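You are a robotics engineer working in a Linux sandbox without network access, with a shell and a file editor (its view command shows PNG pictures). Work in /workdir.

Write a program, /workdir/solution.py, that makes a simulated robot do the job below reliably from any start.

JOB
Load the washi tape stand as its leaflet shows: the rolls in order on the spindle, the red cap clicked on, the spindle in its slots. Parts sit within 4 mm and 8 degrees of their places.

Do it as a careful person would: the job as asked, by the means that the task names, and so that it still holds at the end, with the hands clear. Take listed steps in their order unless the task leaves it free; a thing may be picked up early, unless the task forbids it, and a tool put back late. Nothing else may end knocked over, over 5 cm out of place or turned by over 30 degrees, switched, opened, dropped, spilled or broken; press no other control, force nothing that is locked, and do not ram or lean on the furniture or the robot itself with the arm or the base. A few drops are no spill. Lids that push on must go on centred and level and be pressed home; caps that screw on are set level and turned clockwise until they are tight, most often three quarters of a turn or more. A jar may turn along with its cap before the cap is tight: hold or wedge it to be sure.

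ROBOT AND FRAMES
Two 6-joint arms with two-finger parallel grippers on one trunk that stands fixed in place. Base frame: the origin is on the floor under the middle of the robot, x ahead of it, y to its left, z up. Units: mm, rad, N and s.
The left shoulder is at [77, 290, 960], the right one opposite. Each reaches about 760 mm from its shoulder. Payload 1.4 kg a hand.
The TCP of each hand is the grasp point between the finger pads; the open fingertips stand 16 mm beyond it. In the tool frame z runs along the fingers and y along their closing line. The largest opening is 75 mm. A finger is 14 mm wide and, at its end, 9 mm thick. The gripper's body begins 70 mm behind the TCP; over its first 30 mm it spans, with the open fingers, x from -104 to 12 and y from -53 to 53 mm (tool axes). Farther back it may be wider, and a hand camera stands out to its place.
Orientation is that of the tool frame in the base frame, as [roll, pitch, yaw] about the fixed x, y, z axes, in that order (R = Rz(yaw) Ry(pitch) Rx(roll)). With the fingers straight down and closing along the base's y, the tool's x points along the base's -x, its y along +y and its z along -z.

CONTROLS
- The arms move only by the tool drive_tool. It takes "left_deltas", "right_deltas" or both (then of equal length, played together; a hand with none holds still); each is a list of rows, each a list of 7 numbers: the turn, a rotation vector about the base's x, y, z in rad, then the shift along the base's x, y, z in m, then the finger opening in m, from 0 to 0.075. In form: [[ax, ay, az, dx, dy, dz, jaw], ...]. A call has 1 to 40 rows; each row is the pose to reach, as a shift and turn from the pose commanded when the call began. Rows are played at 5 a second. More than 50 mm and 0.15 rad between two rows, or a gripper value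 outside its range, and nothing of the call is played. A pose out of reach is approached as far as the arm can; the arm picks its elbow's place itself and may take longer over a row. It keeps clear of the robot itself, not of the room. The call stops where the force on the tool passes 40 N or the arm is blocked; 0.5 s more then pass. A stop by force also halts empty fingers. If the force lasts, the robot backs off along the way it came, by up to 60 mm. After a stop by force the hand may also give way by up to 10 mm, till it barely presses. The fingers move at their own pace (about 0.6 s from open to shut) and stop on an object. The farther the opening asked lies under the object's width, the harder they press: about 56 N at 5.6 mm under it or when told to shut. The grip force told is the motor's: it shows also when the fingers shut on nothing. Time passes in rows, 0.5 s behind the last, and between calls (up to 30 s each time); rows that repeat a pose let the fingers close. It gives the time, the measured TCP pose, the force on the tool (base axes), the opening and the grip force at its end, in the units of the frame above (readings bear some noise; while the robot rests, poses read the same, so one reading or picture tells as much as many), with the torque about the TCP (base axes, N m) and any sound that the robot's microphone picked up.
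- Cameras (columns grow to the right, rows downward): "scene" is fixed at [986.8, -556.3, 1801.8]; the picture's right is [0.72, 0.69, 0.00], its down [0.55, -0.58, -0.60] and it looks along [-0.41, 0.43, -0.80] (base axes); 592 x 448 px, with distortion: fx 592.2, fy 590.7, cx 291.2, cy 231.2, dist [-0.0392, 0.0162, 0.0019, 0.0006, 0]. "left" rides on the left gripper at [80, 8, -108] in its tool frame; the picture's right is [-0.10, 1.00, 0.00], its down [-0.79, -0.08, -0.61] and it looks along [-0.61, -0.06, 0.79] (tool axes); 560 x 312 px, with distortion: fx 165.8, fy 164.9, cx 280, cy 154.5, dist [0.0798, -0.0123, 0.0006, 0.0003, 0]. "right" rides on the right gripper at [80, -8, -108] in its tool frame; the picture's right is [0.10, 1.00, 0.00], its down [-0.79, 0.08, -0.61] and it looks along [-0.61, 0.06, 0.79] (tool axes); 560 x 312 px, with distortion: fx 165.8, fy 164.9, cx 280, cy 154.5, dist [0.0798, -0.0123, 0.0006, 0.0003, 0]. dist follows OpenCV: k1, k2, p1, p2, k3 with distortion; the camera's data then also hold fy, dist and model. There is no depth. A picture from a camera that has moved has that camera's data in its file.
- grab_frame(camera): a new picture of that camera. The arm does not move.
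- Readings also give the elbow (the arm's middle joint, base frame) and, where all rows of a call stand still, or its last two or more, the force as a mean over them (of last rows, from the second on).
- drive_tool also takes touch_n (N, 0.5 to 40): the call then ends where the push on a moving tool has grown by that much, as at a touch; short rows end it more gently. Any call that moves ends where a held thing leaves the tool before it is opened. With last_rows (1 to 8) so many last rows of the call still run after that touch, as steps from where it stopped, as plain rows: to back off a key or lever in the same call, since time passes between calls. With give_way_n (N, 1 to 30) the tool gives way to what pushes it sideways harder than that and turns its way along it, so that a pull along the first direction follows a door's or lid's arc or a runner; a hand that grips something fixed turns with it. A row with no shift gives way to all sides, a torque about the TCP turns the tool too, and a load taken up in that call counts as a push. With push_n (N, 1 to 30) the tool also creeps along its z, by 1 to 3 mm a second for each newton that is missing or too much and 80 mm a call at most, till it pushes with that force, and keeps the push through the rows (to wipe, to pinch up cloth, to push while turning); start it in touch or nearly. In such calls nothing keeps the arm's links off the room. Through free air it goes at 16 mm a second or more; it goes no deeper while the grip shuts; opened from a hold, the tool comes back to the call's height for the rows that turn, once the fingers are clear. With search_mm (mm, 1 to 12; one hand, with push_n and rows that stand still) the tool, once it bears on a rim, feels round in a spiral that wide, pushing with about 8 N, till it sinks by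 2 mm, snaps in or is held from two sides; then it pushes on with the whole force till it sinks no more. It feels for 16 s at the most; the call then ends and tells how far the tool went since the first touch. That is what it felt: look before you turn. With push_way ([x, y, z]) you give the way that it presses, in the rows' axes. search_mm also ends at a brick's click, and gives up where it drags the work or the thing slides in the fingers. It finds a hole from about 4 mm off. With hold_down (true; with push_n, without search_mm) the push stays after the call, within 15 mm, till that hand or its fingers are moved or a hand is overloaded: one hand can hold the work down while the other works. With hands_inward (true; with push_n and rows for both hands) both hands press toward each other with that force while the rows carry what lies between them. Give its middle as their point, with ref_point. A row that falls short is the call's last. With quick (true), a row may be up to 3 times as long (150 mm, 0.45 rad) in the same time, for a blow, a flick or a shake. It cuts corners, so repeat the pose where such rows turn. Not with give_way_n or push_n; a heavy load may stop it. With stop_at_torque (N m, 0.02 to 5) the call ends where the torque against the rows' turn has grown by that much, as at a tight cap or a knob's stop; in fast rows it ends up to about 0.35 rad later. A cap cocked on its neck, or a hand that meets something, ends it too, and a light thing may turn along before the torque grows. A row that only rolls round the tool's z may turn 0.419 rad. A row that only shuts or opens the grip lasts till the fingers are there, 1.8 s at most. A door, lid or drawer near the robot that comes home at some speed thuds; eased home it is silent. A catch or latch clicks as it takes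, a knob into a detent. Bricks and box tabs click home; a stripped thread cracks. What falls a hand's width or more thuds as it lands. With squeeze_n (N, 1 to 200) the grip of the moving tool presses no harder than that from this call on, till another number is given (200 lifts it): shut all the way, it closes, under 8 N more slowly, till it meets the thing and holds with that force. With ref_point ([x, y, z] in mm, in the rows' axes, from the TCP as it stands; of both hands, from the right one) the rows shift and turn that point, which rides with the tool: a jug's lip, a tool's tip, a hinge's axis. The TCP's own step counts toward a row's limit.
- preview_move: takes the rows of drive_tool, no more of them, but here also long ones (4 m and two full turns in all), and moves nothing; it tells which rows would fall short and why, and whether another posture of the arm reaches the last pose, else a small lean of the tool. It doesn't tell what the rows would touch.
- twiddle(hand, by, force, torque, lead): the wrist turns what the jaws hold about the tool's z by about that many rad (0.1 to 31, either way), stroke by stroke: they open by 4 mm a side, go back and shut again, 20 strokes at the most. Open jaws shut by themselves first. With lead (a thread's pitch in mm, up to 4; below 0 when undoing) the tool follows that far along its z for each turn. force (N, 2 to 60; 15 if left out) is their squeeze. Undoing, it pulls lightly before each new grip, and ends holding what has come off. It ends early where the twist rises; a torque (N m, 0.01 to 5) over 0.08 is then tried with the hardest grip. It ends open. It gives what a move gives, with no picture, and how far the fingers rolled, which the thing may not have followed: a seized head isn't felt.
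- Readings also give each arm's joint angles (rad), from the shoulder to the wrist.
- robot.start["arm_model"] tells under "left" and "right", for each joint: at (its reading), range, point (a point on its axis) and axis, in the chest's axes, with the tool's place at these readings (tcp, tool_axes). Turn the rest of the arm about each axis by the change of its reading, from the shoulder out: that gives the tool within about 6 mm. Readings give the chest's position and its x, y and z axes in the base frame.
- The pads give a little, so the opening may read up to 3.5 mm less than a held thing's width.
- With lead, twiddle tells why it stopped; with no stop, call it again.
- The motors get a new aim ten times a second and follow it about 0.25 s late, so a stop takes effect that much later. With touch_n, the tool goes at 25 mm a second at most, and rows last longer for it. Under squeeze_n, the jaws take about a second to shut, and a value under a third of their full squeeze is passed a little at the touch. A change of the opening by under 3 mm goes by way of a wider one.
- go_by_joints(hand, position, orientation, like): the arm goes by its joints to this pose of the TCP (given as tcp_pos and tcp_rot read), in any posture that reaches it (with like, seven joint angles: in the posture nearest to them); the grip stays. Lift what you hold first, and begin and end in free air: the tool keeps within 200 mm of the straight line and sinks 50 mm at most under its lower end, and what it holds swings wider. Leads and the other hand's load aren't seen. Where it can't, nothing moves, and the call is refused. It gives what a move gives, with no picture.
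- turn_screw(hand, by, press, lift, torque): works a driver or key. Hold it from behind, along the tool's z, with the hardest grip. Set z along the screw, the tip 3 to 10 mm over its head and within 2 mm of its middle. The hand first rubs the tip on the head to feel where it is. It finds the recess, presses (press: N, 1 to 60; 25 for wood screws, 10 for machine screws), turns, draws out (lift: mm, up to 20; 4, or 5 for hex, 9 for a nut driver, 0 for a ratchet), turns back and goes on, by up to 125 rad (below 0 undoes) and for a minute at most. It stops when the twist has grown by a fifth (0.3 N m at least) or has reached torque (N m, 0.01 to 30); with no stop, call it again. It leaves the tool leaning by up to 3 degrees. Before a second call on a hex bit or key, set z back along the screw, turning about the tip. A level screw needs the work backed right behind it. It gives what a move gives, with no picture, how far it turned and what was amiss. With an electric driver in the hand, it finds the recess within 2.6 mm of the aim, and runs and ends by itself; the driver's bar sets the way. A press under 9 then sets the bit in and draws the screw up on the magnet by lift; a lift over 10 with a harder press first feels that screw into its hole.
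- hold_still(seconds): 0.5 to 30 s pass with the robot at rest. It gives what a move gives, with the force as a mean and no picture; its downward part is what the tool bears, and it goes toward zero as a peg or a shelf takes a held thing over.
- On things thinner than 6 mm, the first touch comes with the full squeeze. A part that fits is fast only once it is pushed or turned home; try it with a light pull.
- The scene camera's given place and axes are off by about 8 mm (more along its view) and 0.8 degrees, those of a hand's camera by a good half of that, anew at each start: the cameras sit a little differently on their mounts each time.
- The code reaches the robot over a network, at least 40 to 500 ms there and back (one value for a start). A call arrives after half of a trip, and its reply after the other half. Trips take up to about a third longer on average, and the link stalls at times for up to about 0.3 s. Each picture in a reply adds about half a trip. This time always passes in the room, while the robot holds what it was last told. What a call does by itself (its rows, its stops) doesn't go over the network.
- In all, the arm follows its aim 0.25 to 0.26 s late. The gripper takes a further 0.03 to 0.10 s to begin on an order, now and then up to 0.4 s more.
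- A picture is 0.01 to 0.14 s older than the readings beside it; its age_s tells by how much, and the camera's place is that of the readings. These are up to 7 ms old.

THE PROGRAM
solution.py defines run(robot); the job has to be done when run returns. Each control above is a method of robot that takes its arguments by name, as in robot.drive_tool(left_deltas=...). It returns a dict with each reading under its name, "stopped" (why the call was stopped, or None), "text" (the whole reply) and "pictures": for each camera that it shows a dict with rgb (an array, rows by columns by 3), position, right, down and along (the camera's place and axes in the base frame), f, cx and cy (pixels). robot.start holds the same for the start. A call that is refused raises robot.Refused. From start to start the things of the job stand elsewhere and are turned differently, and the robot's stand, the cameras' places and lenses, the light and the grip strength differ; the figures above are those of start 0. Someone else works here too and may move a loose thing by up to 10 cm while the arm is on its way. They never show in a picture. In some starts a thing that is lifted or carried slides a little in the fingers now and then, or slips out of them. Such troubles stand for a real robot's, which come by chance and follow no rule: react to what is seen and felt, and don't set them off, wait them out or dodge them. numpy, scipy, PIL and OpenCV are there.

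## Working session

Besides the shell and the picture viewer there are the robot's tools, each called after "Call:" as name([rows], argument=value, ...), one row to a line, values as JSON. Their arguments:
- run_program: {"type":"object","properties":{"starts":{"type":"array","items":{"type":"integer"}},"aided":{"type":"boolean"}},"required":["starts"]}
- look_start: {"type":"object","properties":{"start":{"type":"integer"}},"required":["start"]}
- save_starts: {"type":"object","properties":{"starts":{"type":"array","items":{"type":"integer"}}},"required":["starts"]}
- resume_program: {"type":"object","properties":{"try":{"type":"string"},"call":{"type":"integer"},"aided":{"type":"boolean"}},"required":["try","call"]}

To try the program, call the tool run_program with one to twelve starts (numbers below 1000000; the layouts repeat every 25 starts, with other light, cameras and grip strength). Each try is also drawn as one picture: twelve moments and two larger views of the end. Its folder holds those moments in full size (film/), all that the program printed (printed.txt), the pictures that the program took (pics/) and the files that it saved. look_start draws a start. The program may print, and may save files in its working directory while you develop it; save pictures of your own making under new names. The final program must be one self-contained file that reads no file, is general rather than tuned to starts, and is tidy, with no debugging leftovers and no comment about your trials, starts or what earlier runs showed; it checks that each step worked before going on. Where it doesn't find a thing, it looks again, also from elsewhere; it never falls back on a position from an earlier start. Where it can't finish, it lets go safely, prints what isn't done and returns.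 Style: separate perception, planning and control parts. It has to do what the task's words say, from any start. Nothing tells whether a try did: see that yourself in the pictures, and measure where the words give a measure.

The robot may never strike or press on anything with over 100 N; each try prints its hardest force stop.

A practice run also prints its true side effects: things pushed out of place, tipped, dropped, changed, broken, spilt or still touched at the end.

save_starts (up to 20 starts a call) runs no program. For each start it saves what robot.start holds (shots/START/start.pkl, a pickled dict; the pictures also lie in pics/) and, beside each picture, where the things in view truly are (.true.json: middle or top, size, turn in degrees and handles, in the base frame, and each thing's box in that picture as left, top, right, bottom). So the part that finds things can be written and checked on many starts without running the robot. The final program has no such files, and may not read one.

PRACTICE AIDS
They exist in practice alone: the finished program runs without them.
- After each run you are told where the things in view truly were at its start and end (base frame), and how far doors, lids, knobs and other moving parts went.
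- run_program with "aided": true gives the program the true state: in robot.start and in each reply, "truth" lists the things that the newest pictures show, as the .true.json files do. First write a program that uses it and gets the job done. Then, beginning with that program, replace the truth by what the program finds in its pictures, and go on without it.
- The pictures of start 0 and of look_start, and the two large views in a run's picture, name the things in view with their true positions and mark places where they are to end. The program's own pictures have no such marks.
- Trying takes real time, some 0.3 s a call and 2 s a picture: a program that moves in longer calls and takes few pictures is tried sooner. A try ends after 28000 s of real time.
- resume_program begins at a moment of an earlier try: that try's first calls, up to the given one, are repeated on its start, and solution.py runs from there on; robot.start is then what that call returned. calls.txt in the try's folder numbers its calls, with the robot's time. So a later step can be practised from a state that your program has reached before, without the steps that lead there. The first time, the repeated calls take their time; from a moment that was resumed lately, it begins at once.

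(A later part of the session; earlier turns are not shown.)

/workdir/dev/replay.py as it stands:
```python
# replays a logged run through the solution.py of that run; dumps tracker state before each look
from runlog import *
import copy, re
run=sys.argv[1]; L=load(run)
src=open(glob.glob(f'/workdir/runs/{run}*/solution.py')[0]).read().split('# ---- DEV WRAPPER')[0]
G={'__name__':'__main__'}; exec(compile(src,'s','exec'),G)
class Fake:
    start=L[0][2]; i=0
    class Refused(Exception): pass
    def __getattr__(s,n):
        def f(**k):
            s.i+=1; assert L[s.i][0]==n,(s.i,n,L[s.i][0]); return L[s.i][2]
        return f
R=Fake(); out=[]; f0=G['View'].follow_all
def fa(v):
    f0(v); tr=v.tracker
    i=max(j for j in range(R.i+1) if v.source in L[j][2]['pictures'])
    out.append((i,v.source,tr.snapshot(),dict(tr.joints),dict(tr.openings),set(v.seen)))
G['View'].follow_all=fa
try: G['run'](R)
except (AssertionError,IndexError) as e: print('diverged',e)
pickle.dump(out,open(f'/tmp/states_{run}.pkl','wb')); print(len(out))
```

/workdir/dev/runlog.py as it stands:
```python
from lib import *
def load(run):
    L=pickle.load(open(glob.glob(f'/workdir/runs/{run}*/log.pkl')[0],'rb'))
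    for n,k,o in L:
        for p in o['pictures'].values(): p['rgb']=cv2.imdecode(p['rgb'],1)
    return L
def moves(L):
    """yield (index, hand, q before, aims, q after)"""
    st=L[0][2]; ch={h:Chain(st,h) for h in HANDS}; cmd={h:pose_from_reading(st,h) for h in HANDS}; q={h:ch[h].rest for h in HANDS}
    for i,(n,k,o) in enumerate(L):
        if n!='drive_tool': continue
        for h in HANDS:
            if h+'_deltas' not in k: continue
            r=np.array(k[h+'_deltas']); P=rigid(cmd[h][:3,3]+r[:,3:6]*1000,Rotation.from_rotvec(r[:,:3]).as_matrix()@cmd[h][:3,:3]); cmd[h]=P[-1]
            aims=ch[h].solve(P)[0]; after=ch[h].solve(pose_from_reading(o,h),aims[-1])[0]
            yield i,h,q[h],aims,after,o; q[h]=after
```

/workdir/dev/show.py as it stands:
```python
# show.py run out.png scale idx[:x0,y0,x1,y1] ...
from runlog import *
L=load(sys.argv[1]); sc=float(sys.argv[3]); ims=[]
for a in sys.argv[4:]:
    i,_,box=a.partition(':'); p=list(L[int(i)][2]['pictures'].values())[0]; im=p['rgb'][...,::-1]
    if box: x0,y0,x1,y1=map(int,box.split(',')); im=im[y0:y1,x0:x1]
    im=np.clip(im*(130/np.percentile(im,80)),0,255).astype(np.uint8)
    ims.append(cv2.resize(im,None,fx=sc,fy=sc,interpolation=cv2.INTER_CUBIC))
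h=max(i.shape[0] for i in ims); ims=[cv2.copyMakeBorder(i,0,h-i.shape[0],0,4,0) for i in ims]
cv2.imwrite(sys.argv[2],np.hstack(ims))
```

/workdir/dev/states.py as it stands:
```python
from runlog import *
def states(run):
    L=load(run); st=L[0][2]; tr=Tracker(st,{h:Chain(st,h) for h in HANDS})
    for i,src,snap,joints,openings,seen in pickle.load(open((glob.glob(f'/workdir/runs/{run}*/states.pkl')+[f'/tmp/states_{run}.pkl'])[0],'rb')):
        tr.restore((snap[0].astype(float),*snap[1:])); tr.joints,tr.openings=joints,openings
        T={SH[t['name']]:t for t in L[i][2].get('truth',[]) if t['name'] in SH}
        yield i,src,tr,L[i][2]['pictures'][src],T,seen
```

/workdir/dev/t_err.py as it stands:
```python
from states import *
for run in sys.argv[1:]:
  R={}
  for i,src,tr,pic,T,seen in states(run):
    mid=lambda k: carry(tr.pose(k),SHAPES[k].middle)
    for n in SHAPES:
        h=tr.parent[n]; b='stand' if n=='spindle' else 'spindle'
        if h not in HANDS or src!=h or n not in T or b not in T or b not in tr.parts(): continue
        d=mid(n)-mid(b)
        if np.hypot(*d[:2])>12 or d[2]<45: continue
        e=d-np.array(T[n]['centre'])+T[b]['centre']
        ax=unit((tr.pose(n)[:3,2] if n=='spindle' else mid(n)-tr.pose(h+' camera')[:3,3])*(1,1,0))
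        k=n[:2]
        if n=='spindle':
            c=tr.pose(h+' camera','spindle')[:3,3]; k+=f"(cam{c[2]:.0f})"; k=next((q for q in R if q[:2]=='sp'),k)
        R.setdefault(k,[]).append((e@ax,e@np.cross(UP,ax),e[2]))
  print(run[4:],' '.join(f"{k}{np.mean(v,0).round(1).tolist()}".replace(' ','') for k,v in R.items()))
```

```bash
cd /workdir/dev && sed -i 's#runs/{run}\*/#runs/{run}/#' runlog.py states.py replay.py && python3 t_err.py 019_start{1,2,4,5,6,8,10,11,14}; python3 show.py 019_start6 a.png 2 147:130,20,430,290 161:130,20,430,290
```

```text
start1 ye[-0.4,0.4,-0.8] te[0.2,0.7,-1.0] pi[-1.6,-0.3,-0.3] bl[-0.5,0.0,0.2] ca[-0.0,-0.1,-0.5] sp(cam227)[0.1,0.6,0.1]
start2 ye[0.2,-0.0,-0.6] te[-0.4,1.1,-1.1] pi[-0.5,0.0,-0.9] bl[-0.7,0.2,-1.0] ca[2.5,0.1,-2.5] sp(cam43)[-0.6,0.7,-0.2]
start4 ye[0.5,0.1,-1.1] te[-0.1,0.0,-1.5] pi[-0.0,0.8,-0.0] bl[0.1,-0.0,-1.5] ca[2.5,0.1,-1.3] sp(cam193)[0.4,-0.4,-0.7]
start5 ye[-0.3,0.1,-0.5] te[0.1,-0.5,-0.7] pi[-0.7,0.0,-0.0] bl[0.4,-0.4,-0.8] ca[2.7,-0.1,-2.0] sp(cam184)[1.2,-0.5,-0.7]
start6 ye[1.0,0.3,-1.1] te[-0.6,0.2,-1.1] pi[-0.1,-0.3,-0.8] bl[-1.2,0.5,-0.4] ca[0.4,-0.4,-1.0] sp(cam223)[0.4,1.3,1.9]
start8 ye[0.1,0.2,-0.9] te[-1.0,-0.0,-0.5] pi[-0.7,-0.3,-0.4] bl[0.1,-0.3,-0.8] ca[1.3,-0.3,-0.4] sp(cam194)[0.4,0.3,0.1]
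start10 ye[0.8,0.1,-0.2] te[-0.4,0.7,-0.2] pi[0.6,0.4,-1.0] bl[-0.5,0.6,0.9] ca[2.2,0.1,-1.7] sp(cam212)[1.0,-0.2,1.5]
start11 ye[-1.9,-0.4,0.2] te[-0.9,0.3,0.5] pi[-0.1,0.0,-1.1] bl[0.7,-0.0,-1.1] ca[1.8,0.4,-1.3] sp(cam194)[0.2,-0.5,-0.1]
start14 ye[0.3,0.1,-0.4] te[0.7,0.5,-1.5] pi[0.2,0.3,-1.1] bl[2.8,0.1,-1.6] ca[2.3,0.9,-1.4] sp(cam223)[1.1,-0.6,0.2]
```

View /workdir/dev/a.png

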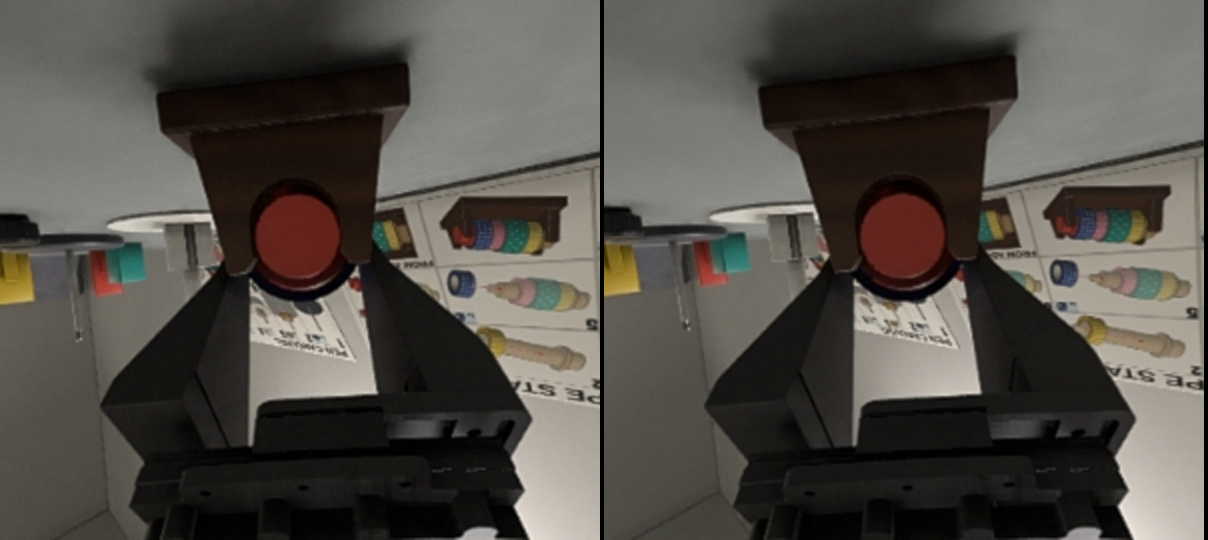

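```bash
cd /workdir && wc -l src/*.py && cat src/00_geometry.py src/10_models.py
```

```text
   218 src/00_geometry.py
   206 src/10_models.py
   318 src/20_vision.py
   455 src/30_tracker.py
   396 src/40_planning.py
   171 src/50_control.py
   339 src/60_job.py
  2103 total
"""Load the washi tape stand: four rolls and the cap on the spindle, the spindle in the slots.

Parts of this file: geometry, perception, planning, control, the job.
Lengths are in mm and angles in rad. A pose is a 4 x 4 matrix; a twist is a shift
followed by a rotation vector, both in the axes of the pose that it changes.
"""
import contextlib
import copy
import itertools

import cv2
import numpy as np
from scipy.spatial import ConvexHull
from scipy.spatial.transform import Rotation

# ======================================================================================
# Geometry
# ======================================================================================

X, Y, UP = np.eye(3)
TABLE_Z = 730.0
DEG = np.pi / 180


def unit(v):
    return v / np.maximum(np.linalg.norm(v, axis=-1, keepdims=True), 1e-12)


def skew(v):
    return np.array([[0, -v[2], v[1]], [v[2], 0, -v[0]], [-v[1], v[0], 0]])


def turn(rotvec):
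    return cv2.Rodrigues(np.array(rotvec, float))[0]


def turns(axis, angles):
    """A stack of rotations about one axis."""
    cross, angles = skew(axis), np.asarray(angles, float)[..., None, None]
    return np.eye(3) + np.sin(angles) * cross + (1 - np.cos(angles)) * cross @ cross


def rotvec_of(rotation):
    flat = Rotation.from_matrix(rotation.reshape(-1, 3, 3)).as_rotvec()
    return flat.reshape(rotation.shape[:-1])


def rigid(position=(0, 0, 0), rotation=np.eye(3)):
    stack = np.broadcast_shapes(np.shape(position)[:-1], np.shape(rotation)[:-2])
    pose = np.zeros(stack + (4, 4))
    pose[..., :3, :3], pose[..., :3, 3], pose[..., 3, 3] = rotation, position, 1
    return pose


def inverse(pose):
    back = pose[..., :3, :3].swapaxes(-1, -2)
    return rigid(-(back @ pose[..., :3, 3:])[..., 0], back)


def carry(pose, points):
    """A point, or a list of points, moved by a pose or by each of a stack of poses."""
    points = np.asarray(points, float)
    origin = pose[..., :3, 3] if points.ndim == 1 else pose[..., None, :3, 3]
    return points @ pose[..., :3, :3].swapaxes(-1, -2) + origin


def nudge(pose, twist):
    return pose @ rigid(twist[:3], turn(twist[3:]))


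def twist_between(a, b):
    step = inverse(a) @ b
    return np.r_[step[:3, 3], rotvec_of(step[:3, :3])]


def adjoint(pose):
    rotation = pose[:3, :3]
    return np.block([[rotation, skew(pose[:3, 3]) @ rotation], [np.zeros((3, 3)), rotation]])


def shifted(pose, shift):
    return rigid(pose[..., :3, 3] + shift, pose[..., :3, :3])


def on_table(x, y, yaw=0.0):
    return rigid((x, y, TABLE_Z), turn(yaw * UP))


def swing(a, b):
    """The smallest rotation that takes direction a to direction b."""
    axis = np.cross(a, b)
    if np.linalg.norm(axis) < 1e-9:
        axis = 1e-9 * np.cross(a, np.eye(3)[np.abs(a).argmin()])
    return turn(unit(axis) * np.arctan2(np.linalg.norm(axis), a @ b))


def angle_between(a, b):
    return np.arccos(np.clip(unit(a) @ unit(b), -1, 1))


def box_corners(xs, ys, zs):
    return np.array(list(itertools.product(xs, ys, zs)), float)


def ring(radius, z, count):
    angles = np.arange(count) * 2 * np.pi / count
    return np.column_stack([radius * np.cos(angles), radius * np.sin(angles), np.full(count, z)])


class Convex:
    """The convex hull of some corners."""

    def __init__(self, corners):
        self.corners = np.array(corners, float)
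        self.hull = ConvexHull(self.corners)
        planes = self.hull.equations
        self.planes = planes[np.unique(planes.round(4), axis=0, return_index=True)[1]]

    def crossing(self, origin, rays):
        """How far along each ray it enters and leaves; it misses where that is out of order."""
        slope = self.planes[:, :3] @ rays.T
        slope[np.abs(slope) < 1e-9] = 1e-9
        reach = -(self.planes[:, :3] @ origin + self.planes[:, 3])[:, None] / slope
        return (np.where(slope < 0, reach, 0).max(axis=0),
                np.where(slope > 0, reach, np.inf).min(axis=0))

    def distance(self, points):
        """A lower bound of each point's distance; negative inside."""
        return (points @ self.planes[:, :3].T + self.planes[:, 3]).max(axis=-1)

    def skin(self, spacing):
        """Points that cover the surface."""
        points = []
        for triangle in self.corners[self.hull.simplices]:
            n = int(np.ceil(np.linalg.norm(triangle - triangle[[1, 2, 0]], axis=1).max() / spacing))
            shares = [(i, j, n - i - j) for i in range(n + 1) for j in range(n + 1 - i)]
            points.append(np.array(shares) @ triangle / n)
        points = np.vstack([self.corners] + points)
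        keep = np.unique((points / (0.8 * spacing)).round(), axis=0, return_index=True)[1]
        return points[np.union1d(keep, np.arange(len(self.corners)))]


class Shape:
    """Convex pieces, each with an optional cut-out, and the edges that can form an outline."""

    def __init__(self, pieces, lines=(), barrels=(), hollow=False):
        self.pieces = pieces
        self.barrels = barrels
        self.hollow = hollow
        self.corners = np.vstack([solid.corners for solid, _ in pieces])
        self.middle = (self.corners.min(axis=0) + self.corners.max(axis=0)) / 2
        self.radius = np.linalg.norm(self.corners - self.middle, axis=1).max()
        self.lines = [self._sample(line) for line in lines]

    @staticmethod
    def _sample(line, spacing=2.5):
        """Points along a polyline, and the piece of line that each stands for."""
        points, steps = [], []
        for a, b in zip(line[:-1], line[1:]):
            n = max(1, round(np.linalg.norm(b - a) / spacing))
            points.append(a + (np.arange(n)[:, None] + 0.5) / n * (b - a))
            steps.append(np.tile((b - a) / n, (n, 1)))
        return np.vstack(points), np.vstack(steps)

    def edges(self, eye):
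        """The sampled edges, with the flanks of round parts as they are seen from eye."""
        samples = list(self.lines)
        for radius, low, high in self.barrels:
            opening = np.arccos(min(1.0, radius / max(np.hypot(eye[0], eye[1]), 1e-6)))
            for angle in np.arctan2(eye[1], eye[0]) + np.array([-opening, opening]):
                x, y = radius * np.cos(angle), radius * np.sin(angle)
                samples.append(self._sample(np.array([[x, y, low], [x, y, high]])))
        return np.vstack([s[0] for s in samples]), np.vstack([s[1] for s in samples])

    def trace(self, origin, rays):
        """The depth along each ray, and whether it meets the shape's own colour there."""
        depth = np.full(len(rays), np.inf)
        coloured = np.zeros(len(rays), bool)
        for solid, cut in self.pieces:
            near, far = solid.crossing(origin, rays)
            through = np.zeros(len(rays), bool)
            if cut is not None:
                cut_near, cut_far = cut.crossing(origin, rays)
                through = (cut_near <= near) & (near < cut_far)
                near = np.where(through, cut_far, near)
            first = (near < far) & (near < depth)
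            depth[first] = near[first]
            coloured[first] = ~(through & self.hollow)[first]
        return depth, coloured

    def distance(self, points):
        return np.min([solid.distance(points) for solid, _ in self.pieces], axis=0)


def closed(points):
    return np.vstack([points, points[:1]])


def turned_shape(steps, bore=None):
    """A round part about its z axis, from steps of (radius, low, high, chamfer at the top)."""
    pieces, lines, barrels = [], [], []
    cut = None
    if bore:
        top = steps[-1][2]
        cut = Convex(np.vstack([ring(bore, -1, 24), ring(bore, top + 1, 24)]))
        lines += [closed(ring(bore, z, 40)) for z in (0, top)]
    for radius, low, high, chamfer in steps:
        rims = [(radius, low), (radius, high - chamfer)]
        if chamfer:
            rims.append((radius - chamfer, high))
        pieces.append((Convex(np.vstack([ring(r, z, 24) for r, z in rims])), cut))
        lines += [closed(ring(r, z, 48)) for r, z in rims]
        barrels.append((radius, low, high - chamfer))
    return Shape(pieces, lines, barrels, hollow=bool(bore))


def solid_shape(*corner_sets):
    return Shape([(Convex(corners), None) for corners in corner_sets])


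# ======================================================================================
# Models: the kit and the robot
# ======================================================================================

LEAFLET_ORDER = ("yellow", "teal", "pink", "blue")
STACK = (*LEAFLET_ORDER, "cap")
ROLL_RADIUS = {"yellow": 23.75, "teal": 25.75, "pink": 22.85, "blue": 24.9}
ROLL_HEIGHT = {"yellow": 14.8, "teal": 24.8, "pink": 14.8, "blue": 19.7}
CORE_RADIUS = 17.15
JOURNAL_RADIUS, FLANGE_RADIUS, PEG_RADIUS = 14.0, 20.0, 6.8
FLANGE_TOP, BARREL_TOP, PEG_TOP = 17.0, 94.5, 107.0
CAP_FLANGE, CAP_HEIGHT = 4.0, 18.0
LOADED_LENGTH = BARREL_TOP + CAP_HEIGHT
END_PLAY = 2.6
SLOT_RADIUS, SLOT_CENTRE, STAND_TOP = 15.0, 46.0, 61.8


def stand_shape():
    """A base and two slotted uprights; the slots' axis is the x axis."""
    length, width, base = 57.6, 39.9, 14.0
    rim = np.array([(length, width), (-length, width), (-length, -width), (length, -width)])
    pieces = [(Convex(box_corners((-length, length), (-width, width), (0, base))), None)]
    lines = [closed(np.column_stack([rim, np.full(4, z)])) for z in (0, base)]
    lines += [np.array([(x, y, 0), (x, y, base)]) for x, y in rim]
    slot = [(SLOT_RADIUS * np.cos(a), SLOT_CENTRE - SLOT_RADIUS * np.sin(a))
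            for a in np.linspace(0, np.pi, 13)]
    horn = [(32, base), (24, STAND_TOP), (19, STAND_TOP), (SLOT_RADIUS, 57)]
    face = horn + slot + [(-y, z) for y, z in horn[::-1]]
    notch = slot + [(y, STAND_TOP + 1) for y in (-SLOT_RADIUS, SLOT_RADIUS)]

    def slab(profile, xs):
        return np.array([(x, y, z) for x in xs for y, z in profile], float)

    for side in (-1, 1):
        xs = (45.0 * side, 54.7 * side)
        pieces.append((Convex(slab(face, xs)), Convex(slab(notch, (44 * side, 56 * side)))))
        lines += [slab(face, [x]) for x in xs] + [slab([face[i]], xs) for i in (1, -2)]
    return Shape(pieces, lines)


SHAPES = {
    "stand": stand_shape(),
    "spindle": turned_shape([(JOURNAL_RADIUS, 0, 14, 0), (FLANGE_RADIUS, 14, FLANGE_TOP, 0),
                             (JOURNAL_RADIUS, FLANGE_TOP, BARREL_TOP, 2),
                             (PEG_RADIUS, BARREL_TOP, PEG_TOP, 1.7)]),
    "cap": turned_shape([(FLANGE_RADIUS + 0.2, 0, CAP_FLANGE, 0),
                         (JOURNAL_RADIUS + 0.15, CAP_FLANGE, CAP_HEIGHT, 0)]),
    **{name: turned_shape([(ROLL_RADIUS[name], 0, ROLL_HEIGHT[name], 0)], bore=CORE_RADIUS)
       for name in LEAFLET_ORDER},
}


def seat_height(name):
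    """Where a part's underside belongs on the spindle."""
    if name == "cap":
        return BARREL_TOP
    return FLANGE_TOP + sum(ROLL_HEIGHT[n] + 0.2 for n in LEAFLET_ORDER[:LEAFLET_ORDER.index(name)])


def on_side(height, sag):
    return rigid(height * UP, turn((np.pi / 2 + sag * DEG) * Y))


# The two ways round that the spindle can lie in the stand.
SLOT_POSES = [rigid(rotation=turn(heading * UP))
              @ shifted(on_side(SLOT_CENTRE - SLOT_RADIUS + JOURNAL_RADIUS, 0), -LOADED_LENGTH / 2 * X)
              for heading in (0, np.pi)]

# How each part can rest on the table, the usual way first, and at how many headings to try it.
RESTS = {
    "stand": [(np.eye(4), np.arange(0, 180, 20))],
    "spindle": [(np.eye(4), [0]), (on_side(21.3, 4.5), np.arange(0, 360, 20))],
    "cap": [(np.eye(4), [0]), (rigid(CAP_HEIGHT * UP, turn(np.pi * X)), [0]),
            (on_side(19.7, 23), np.arange(0, 360, 30))],
    **{name: [(np.eye(4), [0]), (on_side(ROLL_RADIUS[name], 0), np.arange(0, 180, 20))]
       for name in LEAFLET_ORDER},
}

HANDS = ("left", "right")
FULL_OPENING = 75.0
FINGER_SECTIONS = np.array([
    # z, x from, x to, y inside, y outside
    [16, -5.1, 5.3, 0.0, 2.5],
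    [9, -11.0, 6.4, -0.2, 3.1],
    [0, -18.8, 6.2, -0.1, 4.7],
    [-15, -32.4, 7.4, 0.8, 6.8],
    [-35, -50.1, 7.1, 2.0, 15.6],
    [-52, -72.2, 7.5, 3.6, 22.2],
])


def other_hand(hand):
    return HANDS[1 - HANDS.index(hand)]


def finger_sections(side, opening):
    return [box_corners((x0, x1), side * (opening / 2 + np.array([y0, y1])), (z,))
            for z, x0, x1, y0, y1 in FINGER_SECTIONS]


def finger_shape(side, opening):
    sections = finger_sections(side, opening)
    pieces = [(Convex(np.vstack(pair)), None) for pair in zip(sections, sections[1:])]
    ridges = [np.array([section[i] for section in sections[:5]]) for i in range(4)]
    return Shape(pieces, ridges + [closed(sections[0][[0, 1, 3, 2]])])


def finger_bulk(side, opening):
    """What a finger can touch with: its blade, its tip and its carriage."""
    sections = finger_sections(side, opening)
    ys = side * (opening / 2 + np.array([0, 9, 22]))
    return [np.vstack(sections[:4] + [box_corners((-7, 7), ys[:2], (16, -15))]),
            np.vstack(sections[3:]), box_corners((-92, 8), ys[::2], (-54, -68))]


PALM = box_corners((-104, 12), (-53, 53), (-64, -100))
WRIST = np.vstack([ring(36, z, 10) for z in (-100, -200)]) + (-44, 0, 0)
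CAMERA_HOUSING = box_corners((-13, 13), (-13, 13), (-24, 1))
CAMERA_ROD = box_corners((-10, 80), (-12, 12), (-112, -130))
LINK_RADIUS = 48.0


def limb(a, b, radius):
    """Corners of a prism round a link from a to b."""
    along = unit(b - a)
    rim = ring(radius, 0, 6) @ swing(UP, along).T
    return np.vstack([rim + a - 0.7 * radius * along, rim + b + 0.7 * radius * along])


def pose_from_reading(reply, hand):
    rotation = Rotation.from_euler("xyz", reply[hand + "_tcp_rot"]).as_matrix()
    return rigid(reply[hand + "_tcp_pos"], rotation)


class Chain:
    """The kinematics of one arm, from the robot's arm model. Works on stacks of postures.

    The elbow is kept bent: near the straight arm the tool can't be steered finely."""

    LEAST_ELBOW_BEND = 0.46

    def __init__(self, start, hand):
        model = start["arm_model"][hand]
        chest = rigid(start["chest position"], np.array(start["chest axes"]).T)
        limits = np.array(model["range"])
        moving = limits[:, 1] > limits[:, 0]
        self.low, self.high = limits[moving].T
        self.low[2] = self.LEAST_ELBOW_BEND
        self.rest = np.array(model["at"])[moving]
        self.points = carry(chest, np.array(model["point"])[moving])
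        self.axes = unit(np.array(model["axis"])[moving] @ chest[:3, :3].T)
        axes = Rotation.from_matrix(np.array(model["tool_axes"]).T).as_matrix()
        self.rest_tool = chest @ rigid(model["tcp"], axes)
        self.base = self.points[0]

    def layout(self, joints):
        """The tool's pose, and a point on each joint's axis with that axis."""
        change = np.asarray(joints) - self.rest
        motion = np.tile(np.eye(4), change.shape[:-1] + (1, 1))
        points, axes = [], []
        for i, (point, axis) in enumerate(zip(self.points, self.axes)):
            points.append(carry(motion, point))
            axes.append(motion[..., :3, :3] @ axis)
            rotation = turns(axis, change[..., i])
            motion = motion @ rigid(point - rotation @ point, rotation)
        return motion @ self.rest_tool, np.stack(points, axis=-2), np.stack(axes, axis=-2)

    def tool(self, joints):
        return self.layout(joints)[0]

    def tool_and_jacobian(self, joints):
        """The tool's pose, and its shift and turn in base axes for each joint's turn."""
        tool, points, axes = self.layout(joints)
        shifts = np.cross(axes, tool[..., None, :3, 3] - points)
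        return tool, np.concatenate([shifts, axes], axis=-1).swapaxes(-1, -2)

    def facing(self, positions):
        """An elbow-up posture, hand down, that faces each position."""
        sight, rest = positions - self.base, self.points[3] - self.base
        heading = np.arctan2(sight[..., 1], sight[..., 0]) - np.arctan2(rest[1], rest[0])
        joints = np.tile([0, 0.6, 1.5, 0.6, np.pi / 2, 0], heading.shape + (1,))
        joints[..., 0] = self.rest[0] + heading * self.axes[0, 2]
        return joints

    def solve(self, poses, seed=None, margin=0.0):
        """The postures that come nearest to these poses, and whether they reach them."""
        if seed is None:
            seed = self.facing(poses[..., :3, 3] - 150 * poses[..., :3, 2])
        joints = np.array(np.broadcast_to(seed, poses.shape[:-2] + (6,)))
        scale = np.array([1, 1, 1, 200, 200, 200])
        for _ in range(24):
            tool, jacobian = self.tool_and_jacobian(joints)
            twist = rotvec_of(poses[..., :3, :3] @ tool[..., :3, :3].swapaxes(-1, -2))
            miss = np.concatenate([poses[..., :3, 3] - tool[..., :3, 3], twist], axis=-1) * scale
            size = np.linalg.norm(miss, axis=-1)
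            if size.max() < 0.005:
                break
            jacobian = jacobian * scale[:, None]
            across = jacobian.swapaxes(-1, -2)
            damping = (1 + 20 * size)[..., None, None] * np.eye(6)
            step = np.linalg.solve(across @ jacobian + damping, across @ miss[..., None])[..., 0]
            step /= np.maximum(1, np.abs(step).max(axis=-1, keepdims=True) / 0.5)
            joints = np.clip(joints + step, self.low + margin, self.high - margin)
        return joints, size < 0.2
```

```bash
cd /workdir && cat src/20_vision.py
```

```text
# ======================================================================================
# Perception: what one picture tells about one thing
# ======================================================================================

class Colour:
    """A colour as hue and saturation in the plane of (log R/G, log G/B), grey at its origin.
    A dark one stands out by its shade too, and its edges show so many pixels inset."""

    def __init__(self, hue, saturation, spread, shade=0.0, inset=0.0):
        self.hue, self.saturation, self.spread = hue * DEG, saturation, spread * DEG
        self.inset = inset
        red, blue = saturation * np.cos(self.hue), -saturation * np.sin(self.hue)
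        rgb = np.exp([red, 0.0, blue])
        self.weights = (unit(rgb - rgb.mean()) + shade / np.sqrt(3)).astype(np.float32)

    def likeness(self, picture, window):
        """For each pixel, from 0 to 1, how well it fits the colour."""
        off = (picture.hue[window] - self.hue + np.pi) % (2 * np.pi) - np.pi
        strength = np.clip((picture.saturation[window] / self.saturation - 0.25) / 0.35, 0, 1)
        return (strength / (1 + (off / self.spread) ** 4)).astype(np.float32)

    def contrast(self, picture):
        """A one-channel picture in which a thing of this colour is brighter than its ground."""
        return picture.rgb @ self.weights


class Black:
    """The colour of the fingers."""

    inset = 0.0

    def likeness(self, picture, window):
        return np.clip((85 - picture.rgb[window].max(axis=2)) / 30, 0, 1)

    def contrast(self, picture):
        return -picture.rgb.mean(axis=2)


COLOURS = {
    "stand": Colour(34, 0.30, 15, shade=-0.3, inset=0.3), "spindle": Colour(58, 0.34, 10),
    "cap": Colour(6, 0.85, 11), "yellow": Colour(81, 0.68, 10), "teal": Colour(178, 0.78, 22),
    "pink": Colour(-24, 0.35, 16), "blue": Colour(-113, 0.50, 20),
}
WHOLE = (slice(None), slice(None))


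class Picture:
    """A white-balanced picture with its lens."""

    _ray_maps = {}

    def __init__(self, data):
        rgb = np.asarray(data["rgb"], np.float32)
        self.height, self.width = rgb.shape[:2]
        self.focal = np.array([data["f"], data.get("fy", data["f"])])
        self.centre = np.array([data["cx"], data["cy"]])
        self.dist = np.array(data.get("dist", np.zeros(5)), float)
        axes = np.column_stack([data["right"], data["down"], data["along"]])
        self.given_pose = rigid(data["position"], Rotation.from_matrix(axes).as_matrix())

        lit = rgb[rgb.max(axis=2) >= np.percentile(rgb.max(axis=2), 40)] + 4
        self.rgb = rgb / np.median(lit / lit[:, 1:2], axis=0) * (120 / np.median(lit[:, 1]))
        self.rgb = self.rgb.astype(np.float32)
        logs = np.log(cv2.GaussianBlur(self.rgb, (0, 0), 0.6) + 5)
        red, yellow = logs[..., 0] - logs[..., 1], logs[..., 1] - logs[..., 2]
        self.hue, self.saturation = np.arctan2(yellow, red), np.hypot(red, yellow)
        self.rays = self._ray_map()

    def _ray_map(self):
        key = (self.width, self.height, *self.focal, *self.centre, *self.dist)
        if key not in self._ray_maps:
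            pixels = np.dstack(np.meshgrid(np.arange(self.width), np.arange(self.height)))
            flat = (pixels - self.centre) / self.focal
            goal = flat.copy()
            for _ in range(20):
                flat += 0.8 * (goal - self._distort(flat))
            self._ray_maps[key] = unit(np.dstack([flat, np.ones(flat.shape[:2])]))
        return self._ray_maps[key]

    def _distort(self, flat):
        k1, k2, p1, p2, k3 = self.dist
        x, y = flat[..., 0], flat[..., 1]
        r = np.minimum(x * x + y * y, 4.0)
        gain = 1 + r * (k1 + r * (k2 + r * k3))
        return np.stack([x * gain + 2 * p1 * x * y + p2 * (r + 2 * x * x),
                         y * gain + 2 * p2 * x * y + p1 * (r + 2 * y * y)], axis=-1)

    def project(self, points):
        """Pixels of points in the camera's axes; those behind it land far outside."""
        flat = points[..., :2] / np.maximum(points[..., 2:], 1e-3)
        return self._distort(np.clip(flat, -5, 5)) * self.focal + self.centre

    def project_slope(self, points):
        """How the pixels move with the points: n x 2 x 3."""
        pixels = self.project(points)
        return np.stack([(self.project(points + 0.01 * axis) - pixels) / 0.01
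                         for axis in np.eye(3)], axis=-1)

    def contains(self, pixels, border=0):
        size = np.array([self.width, self.height])
        return np.all((pixels >= border) & (pixels <= size - 1 - border), axis=-1)

    def window(self, shape, pose, border=0):
        """The part of the picture that a shape at this pose can cover, as two slices."""
        corners = carry(pose, shape.corners)
        size = np.array([self.width, self.height])
        if corners[:, 2].max() < 5:
            return slice(0, 0), slice(0, 0)
        pixels = self.project(corners)
        low = np.clip(np.floor(pixels.min(axis=0)) - border - 2, 0, size).astype(int)
        high = np.clip(np.ceil(pixels.max(axis=0)) + border + 3, 0, size).astype(int)
        return slice(low[1], high[1]), slice(low[0], high[0])

    def render(self, shape, pose, window):
        """The depth and the coloured pixels of a shape within a window."""
        rays = self.rays[window]
        depth, coloured = shape.trace(inverse(pose)[:3, 3], rays.reshape(-1, 3) @ pose[:3, :3])
        return depth.reshape(rays.shape[:2]), coloured.reshape(rays.shape[:2])

    def cover(self, solids, window):
        """A depth picture of some (shape, pose) pairs, filled in within a window."""
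        depth = np.full((self.height, self.width), np.inf)
        for shape, pose in solids:
            part = tuple(slice(max(a.start, b.start), min(a.stop, b.stop))
                         for a, b in zip(window, self.window(shape, pose)))
            if depth[part].size:
                depth[part] = np.minimum(depth[part], self.render(shape, pose, part)[0])
        return depth


def sample(image, pixels):
    pixels = np.atleast_2d(pixels).astype(np.float32)
    if pixels.ndim == 2:
        return sample(image, pixels[:, None])[:, 0]
    return cv2.remap(image, pixels[..., 0], pixels[..., 1], cv2.INTER_CUBIC,
                     borderMode=cv2.BORDER_REPLICATE)


def outline(picture, shape, pose, cover):
    """The visible border of a shape's colour: points in the shape's axes, their pixels,
    outward normals in the picture, lengths in pixels, and slopes of pixel by point.
    cover is the depth picture of everything else."""
    eye = inverse(pose)[:3, 3]
    points, steps = shape.edges(eye)
    seen = carry(pose, points)
    pixels = picture.project(seen)
    keep = picture.contains(pixels, 3) & (seen[:, 2] > 10)
    points, steps, seen, pixels = points[keep], steps[keep], seen[keep], pixels[keep]
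    slopes = picture.project_slope(seen) @ pose[:3, :3]
    along = np.einsum("nij,nj->ni", slopes, steps)
    normals = unit(np.column_stack([along[:, 1], -along[:, 0]]))

    sight = points - eye
    distance = np.linalg.norm(sight, axis=1)
    across = unit(np.cross(sight, steps))
    across *= np.sign(np.einsum("ni,nij,nj->n", normals, slopes, across))[:, None]
    depth_a, colour_a = shape.trace(eye, unit(sight + 0.15 * across))
    depth_b, colour_b = shape.trace(eye, unit(sight - 0.45 * across))
    depth_c, colour_c = shape.trace(eye, unit(sight - 0.15 * across))
    depth_d, colour_d = shape.trace(eye, unit(sight + 0.45 * across))
    forward = colour_b & ~colour_a & (np.minimum(depth_a, depth_b) > distance - 6)
    backward = colour_d & ~colour_c & (np.minimum(depth_c, depth_d) > distance - 6)
    normals[backward] *= -1
    keep = forward ^ backward
    for offset in (-2, 0, 2):
        column, row = (pixels + offset * normals).round().astype(int).T
        keep &= cover[row, column] > distance - 3
    lengths = np.linalg.norm(along, axis=1)
    return points[keep], pixels[keep], normals[keep], lengths[keep], slopes[keep]


def find_edges(contrast, pixels, normals, reach):
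    """How far along each normal the contrast falls off, and how steeply."""
    offsets = np.arange(-reach - 1, reach + 1.01, 0.25)
    probes = pixels[:, None] + offsets[None, :, None] * normals[:, None]
    beside = normals[:, None, ::-1] * (0.8, -0.8)
    profile = sum(sample(contrast, probes + side * beside) for side in (-1, 0, 1)) / 3
    fall, offsets = (profile[:, :-6] - profile[:, 6:]) / 1.5, offsets[3:-3]
    peaks = (fall[:, 1:-1] >= fall[:, :-2]) & (fall[:, 1:-1] > fall[:, 2:])
    merit = peaks * fall[:, 1:-1] * np.exp(-(offsets[1:-1] / reach) ** 2)
    rows, best = np.arange(len(pixels)), merit.argmax(axis=1) + 1
    before, peak, after = (fall[rows, best + i] for i in (-1, 0, 1))
    between = 0.5 * (before - after) / np.minimum(before - 2 * peak + after, -1e-6)
    found = merit.max(axis=1) > 0
    return np.where(found, offsets[best] + 0.25 * between, 0), np.where(found, peak, 0)


class Match:
    """A shape fitted to a picture, starting from a pose in the camera's axes and its covariance.

    pose is the result. information and gradient tell what the edges say about a twist from it.
    in_view is the share of the shape that nothing known hides; quality runs from 0 to 1."""

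    def __init__(self, picture, shape, colour, pose, covariance, solids):
        self.picture, self.shape, self.colour = picture, shape, colour
        self.expected, self.covariance, self.pose = pose, covariance, pose
        self.in_view = self.quality = self.pixels = 0.0
        self.information, self.gradient = np.zeros((6, 6)), np.zeros(6)
        middle = carry(pose, shape.middle)
        self.distance = np.linalg.norm(middle)
        if middle[2] < 0.3 * self.distance:
            return
        self.gate = int(min(60, 3 + 3.5 * np.sqrt(np.linalg.eigvalsh(self._pixel_spread()[1])[-1])))
        self.cover = picture.cover(solids, picture.window(shape, pose, self.gate + 8))
        self._judge_colour()

    def _pixel_spread(self):
        """How the shape's middle moves in the picture with a twist, and its covariance there."""
        middle = carry(self.pose, self.shape.middle)
        slope = self.picture.project_slope(middle[None])[0] @ self.pose[:3, :3]
        slope = np.hstack([slope, -slope @ skew(self.shape.middle)])
        return slope, slope @ self.covariance @ slope.T + np.eye(2)

    def _judge_colour(self):
        """How much more of the colour there is inside the outline than round it."""
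        window = self.picture.window(self.shape, self.pose, 6)
        if not self.cover[window].size:
            self.in_view = self.pixels = 0.0
            return 0.0
        depth, coloured = self.picture.render(self.shape, self.pose, window)
        inside = coloured & (self.cover[window] > depth - 2)
        self.pixels = inside.sum()
        framed = self.picture.contains(self.picture.project(carry(self.pose, self.shape.corners)))
        self.in_view = framed.mean() * self.pixels / max(1, coloured.sum())
        if self.pixels < 12:
            return 0.0
        away = cv2.distanceTransform((~coloured).astype(np.uint8), cv2.DIST_L2, 3)
        around = (away > 1.5) & (away < 6) & np.isinf(self.cover[window])
        likeness = self.colour.likeness(self.picture, window)
        return likeness[inside].mean() - likeness[around].sum() / (around.sum() + 10)

    def slide(self):
        """Move the shape onto the patch of its colour that fits best within the gate."""
        window = self.picture.window(self.shape, self.pose, self.gate)
        if not self.cover[window].size:
            return 0.0
        depth, coloured = self.picture.render(self.shape, self.pose, window)
        if coloured.sum() < 12:
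            return 0.0
        rows, columns = np.nonzero(coloured)
        box = slice(rows.min(), rows.max() + 1), slice(columns.min(), columns.max() + 1)
        front = np.where(coloured, depth, np.median(depth[coloured])) - 2
        evidence = (self.colour.likeness(self.picture, window) - 0.35) * (self.cover[window] > front)
        evidence = np.pad(evidence.astype(np.float32), self.gate)
        evidence = evidence[box[0].start:box[0].stop + 2 * self.gate,
                            box[1].start:box[1].stop + 2 * self.gate]
        scores = cv2.matchTemplate(evidence, coloured[box].astype(np.float32), cv2.TM_CCORR)
        scores /= max(self.pixels, 0.3 * coloured.sum())
        steps = np.arange(-self.gate, self.gate + 1)
        shifts = np.dstack(np.meshgrid(steps, steps))
        tightness = np.linalg.inv(self._pixel_spread()[1])
        scores -= 0.006 * np.einsum("rci,ij,rcj->rc", shifts, tightness, shifts)
        self._shift(shifts.reshape(-1, 2)[scores.argmax()])
        return scores.max()

    def slide_by_edges(self):
        """Move the shape to where the contrast across its outline is greatest within the gate."""
        _, pixels, normals, _, _ = outline(self.picture, self.shape, self.pose, self.cover)
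        contrast = self.colour.contrast(self.picture)
        steps = np.arange(-self.gate, self.gate + 1)
        shifts = np.dstack(np.meshgrid(steps, steps)).reshape(-1, 1, 2)
        fall = (sample(contrast, shifts + pixels - 1.5 * normals)
                - sample(contrast, shifts + pixels + 1.5 * normals))
        self._shift(shifts[np.clip(fall, -40, 40).sum(axis=1).argmax(), 0])

    def _shift(self, shift):
        slope, spread = self._pixel_spread()
        self.pose = nudge(self.pose, self.covariance @ slope.T @ np.linalg.solve(spread, shift))

    def refine(self, reaches=(5, 4, 3, 2, 2)):
        """Fit the outline to the picture's edges."""
        contrast, support = self.colour.contrast(self.picture), 0.0
        for reach in reaches:
            points, pixels, normals, lengths, slopes = outline(
                self.picture, self.shape, self.pose, self.cover)
            if len(points) < 8:
                return self
            offsets, strengths = find_edges(contrast, pixels - self.colour.inset * normals,
                                            normals, reach)
            sharp = np.clip(strengths / max(np.percentile(strengths, 75), 1e-3), 0, 1) ** 2
            weights = (np.minimum(lengths, 2.5) / 2 * sharp * (strengths > 1.5)
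                       / (1 + (4 * offsets / reach) ** 2) ** 2 / 0.4 ** 2)
            support = np.average((strengths > 1.5) & (np.abs(offsets) < 1.0), weights=lengths)
            self._weigh(points, normals, slopes, offsets, weights)
            known = twist_between(self.expected, self.pose)
            gain = self.covariance @ np.linalg.inv(np.eye(6) + self.information @ self.covariance)
            step = gain @ (self.gradient + self.information @ known) - known
            self.pose = nudge(self.pose, step)
            self.gradient = self.gradient - self.information @ step
        self.quality = max(0.0, self._judge_colour()) * support
        return self

    def _weigh(self, points, normals, slopes, offsets, weights):
        """The normal equations, less what a swollen or shifted outline could explain as well."""
        pull = np.einsum("ni,nij->nj", normals, slopes)
        rows = np.column_stack([pull, np.cross(points, pull), np.ones(len(points)), normals])
        swell = np.hypot(0.15, 0.15 * self.picture.focal[0] / self.distance)
        normal = rows.T @ (rows * weights[:, None])
        normal[6:, 6:] += np.diag(1 / np.array([swell, 0.2, 0.2]) ** 2)
        gradient = rows.T @ (weights * offsets)
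        share = normal[:6, 6:] @ np.linalg.inv(normal[6:, 6:])
        self.information = normal[:6, :6] - share @ normal[6:, :6]
        self.gradient = gradient[:6] - share @ gradient[6:]

    def fit(self):
        if self.pixels >= 12:
            self.slide()
            self.refine()
        return self

    def good(self):
        return self.quality > 0.35 and self.in_view > 0.15

    def conspicuous(self):
        """Whether the shape could hardly be overlooked if it were there."""
        return self.in_view > 0.4 and self.pixels > 60
```

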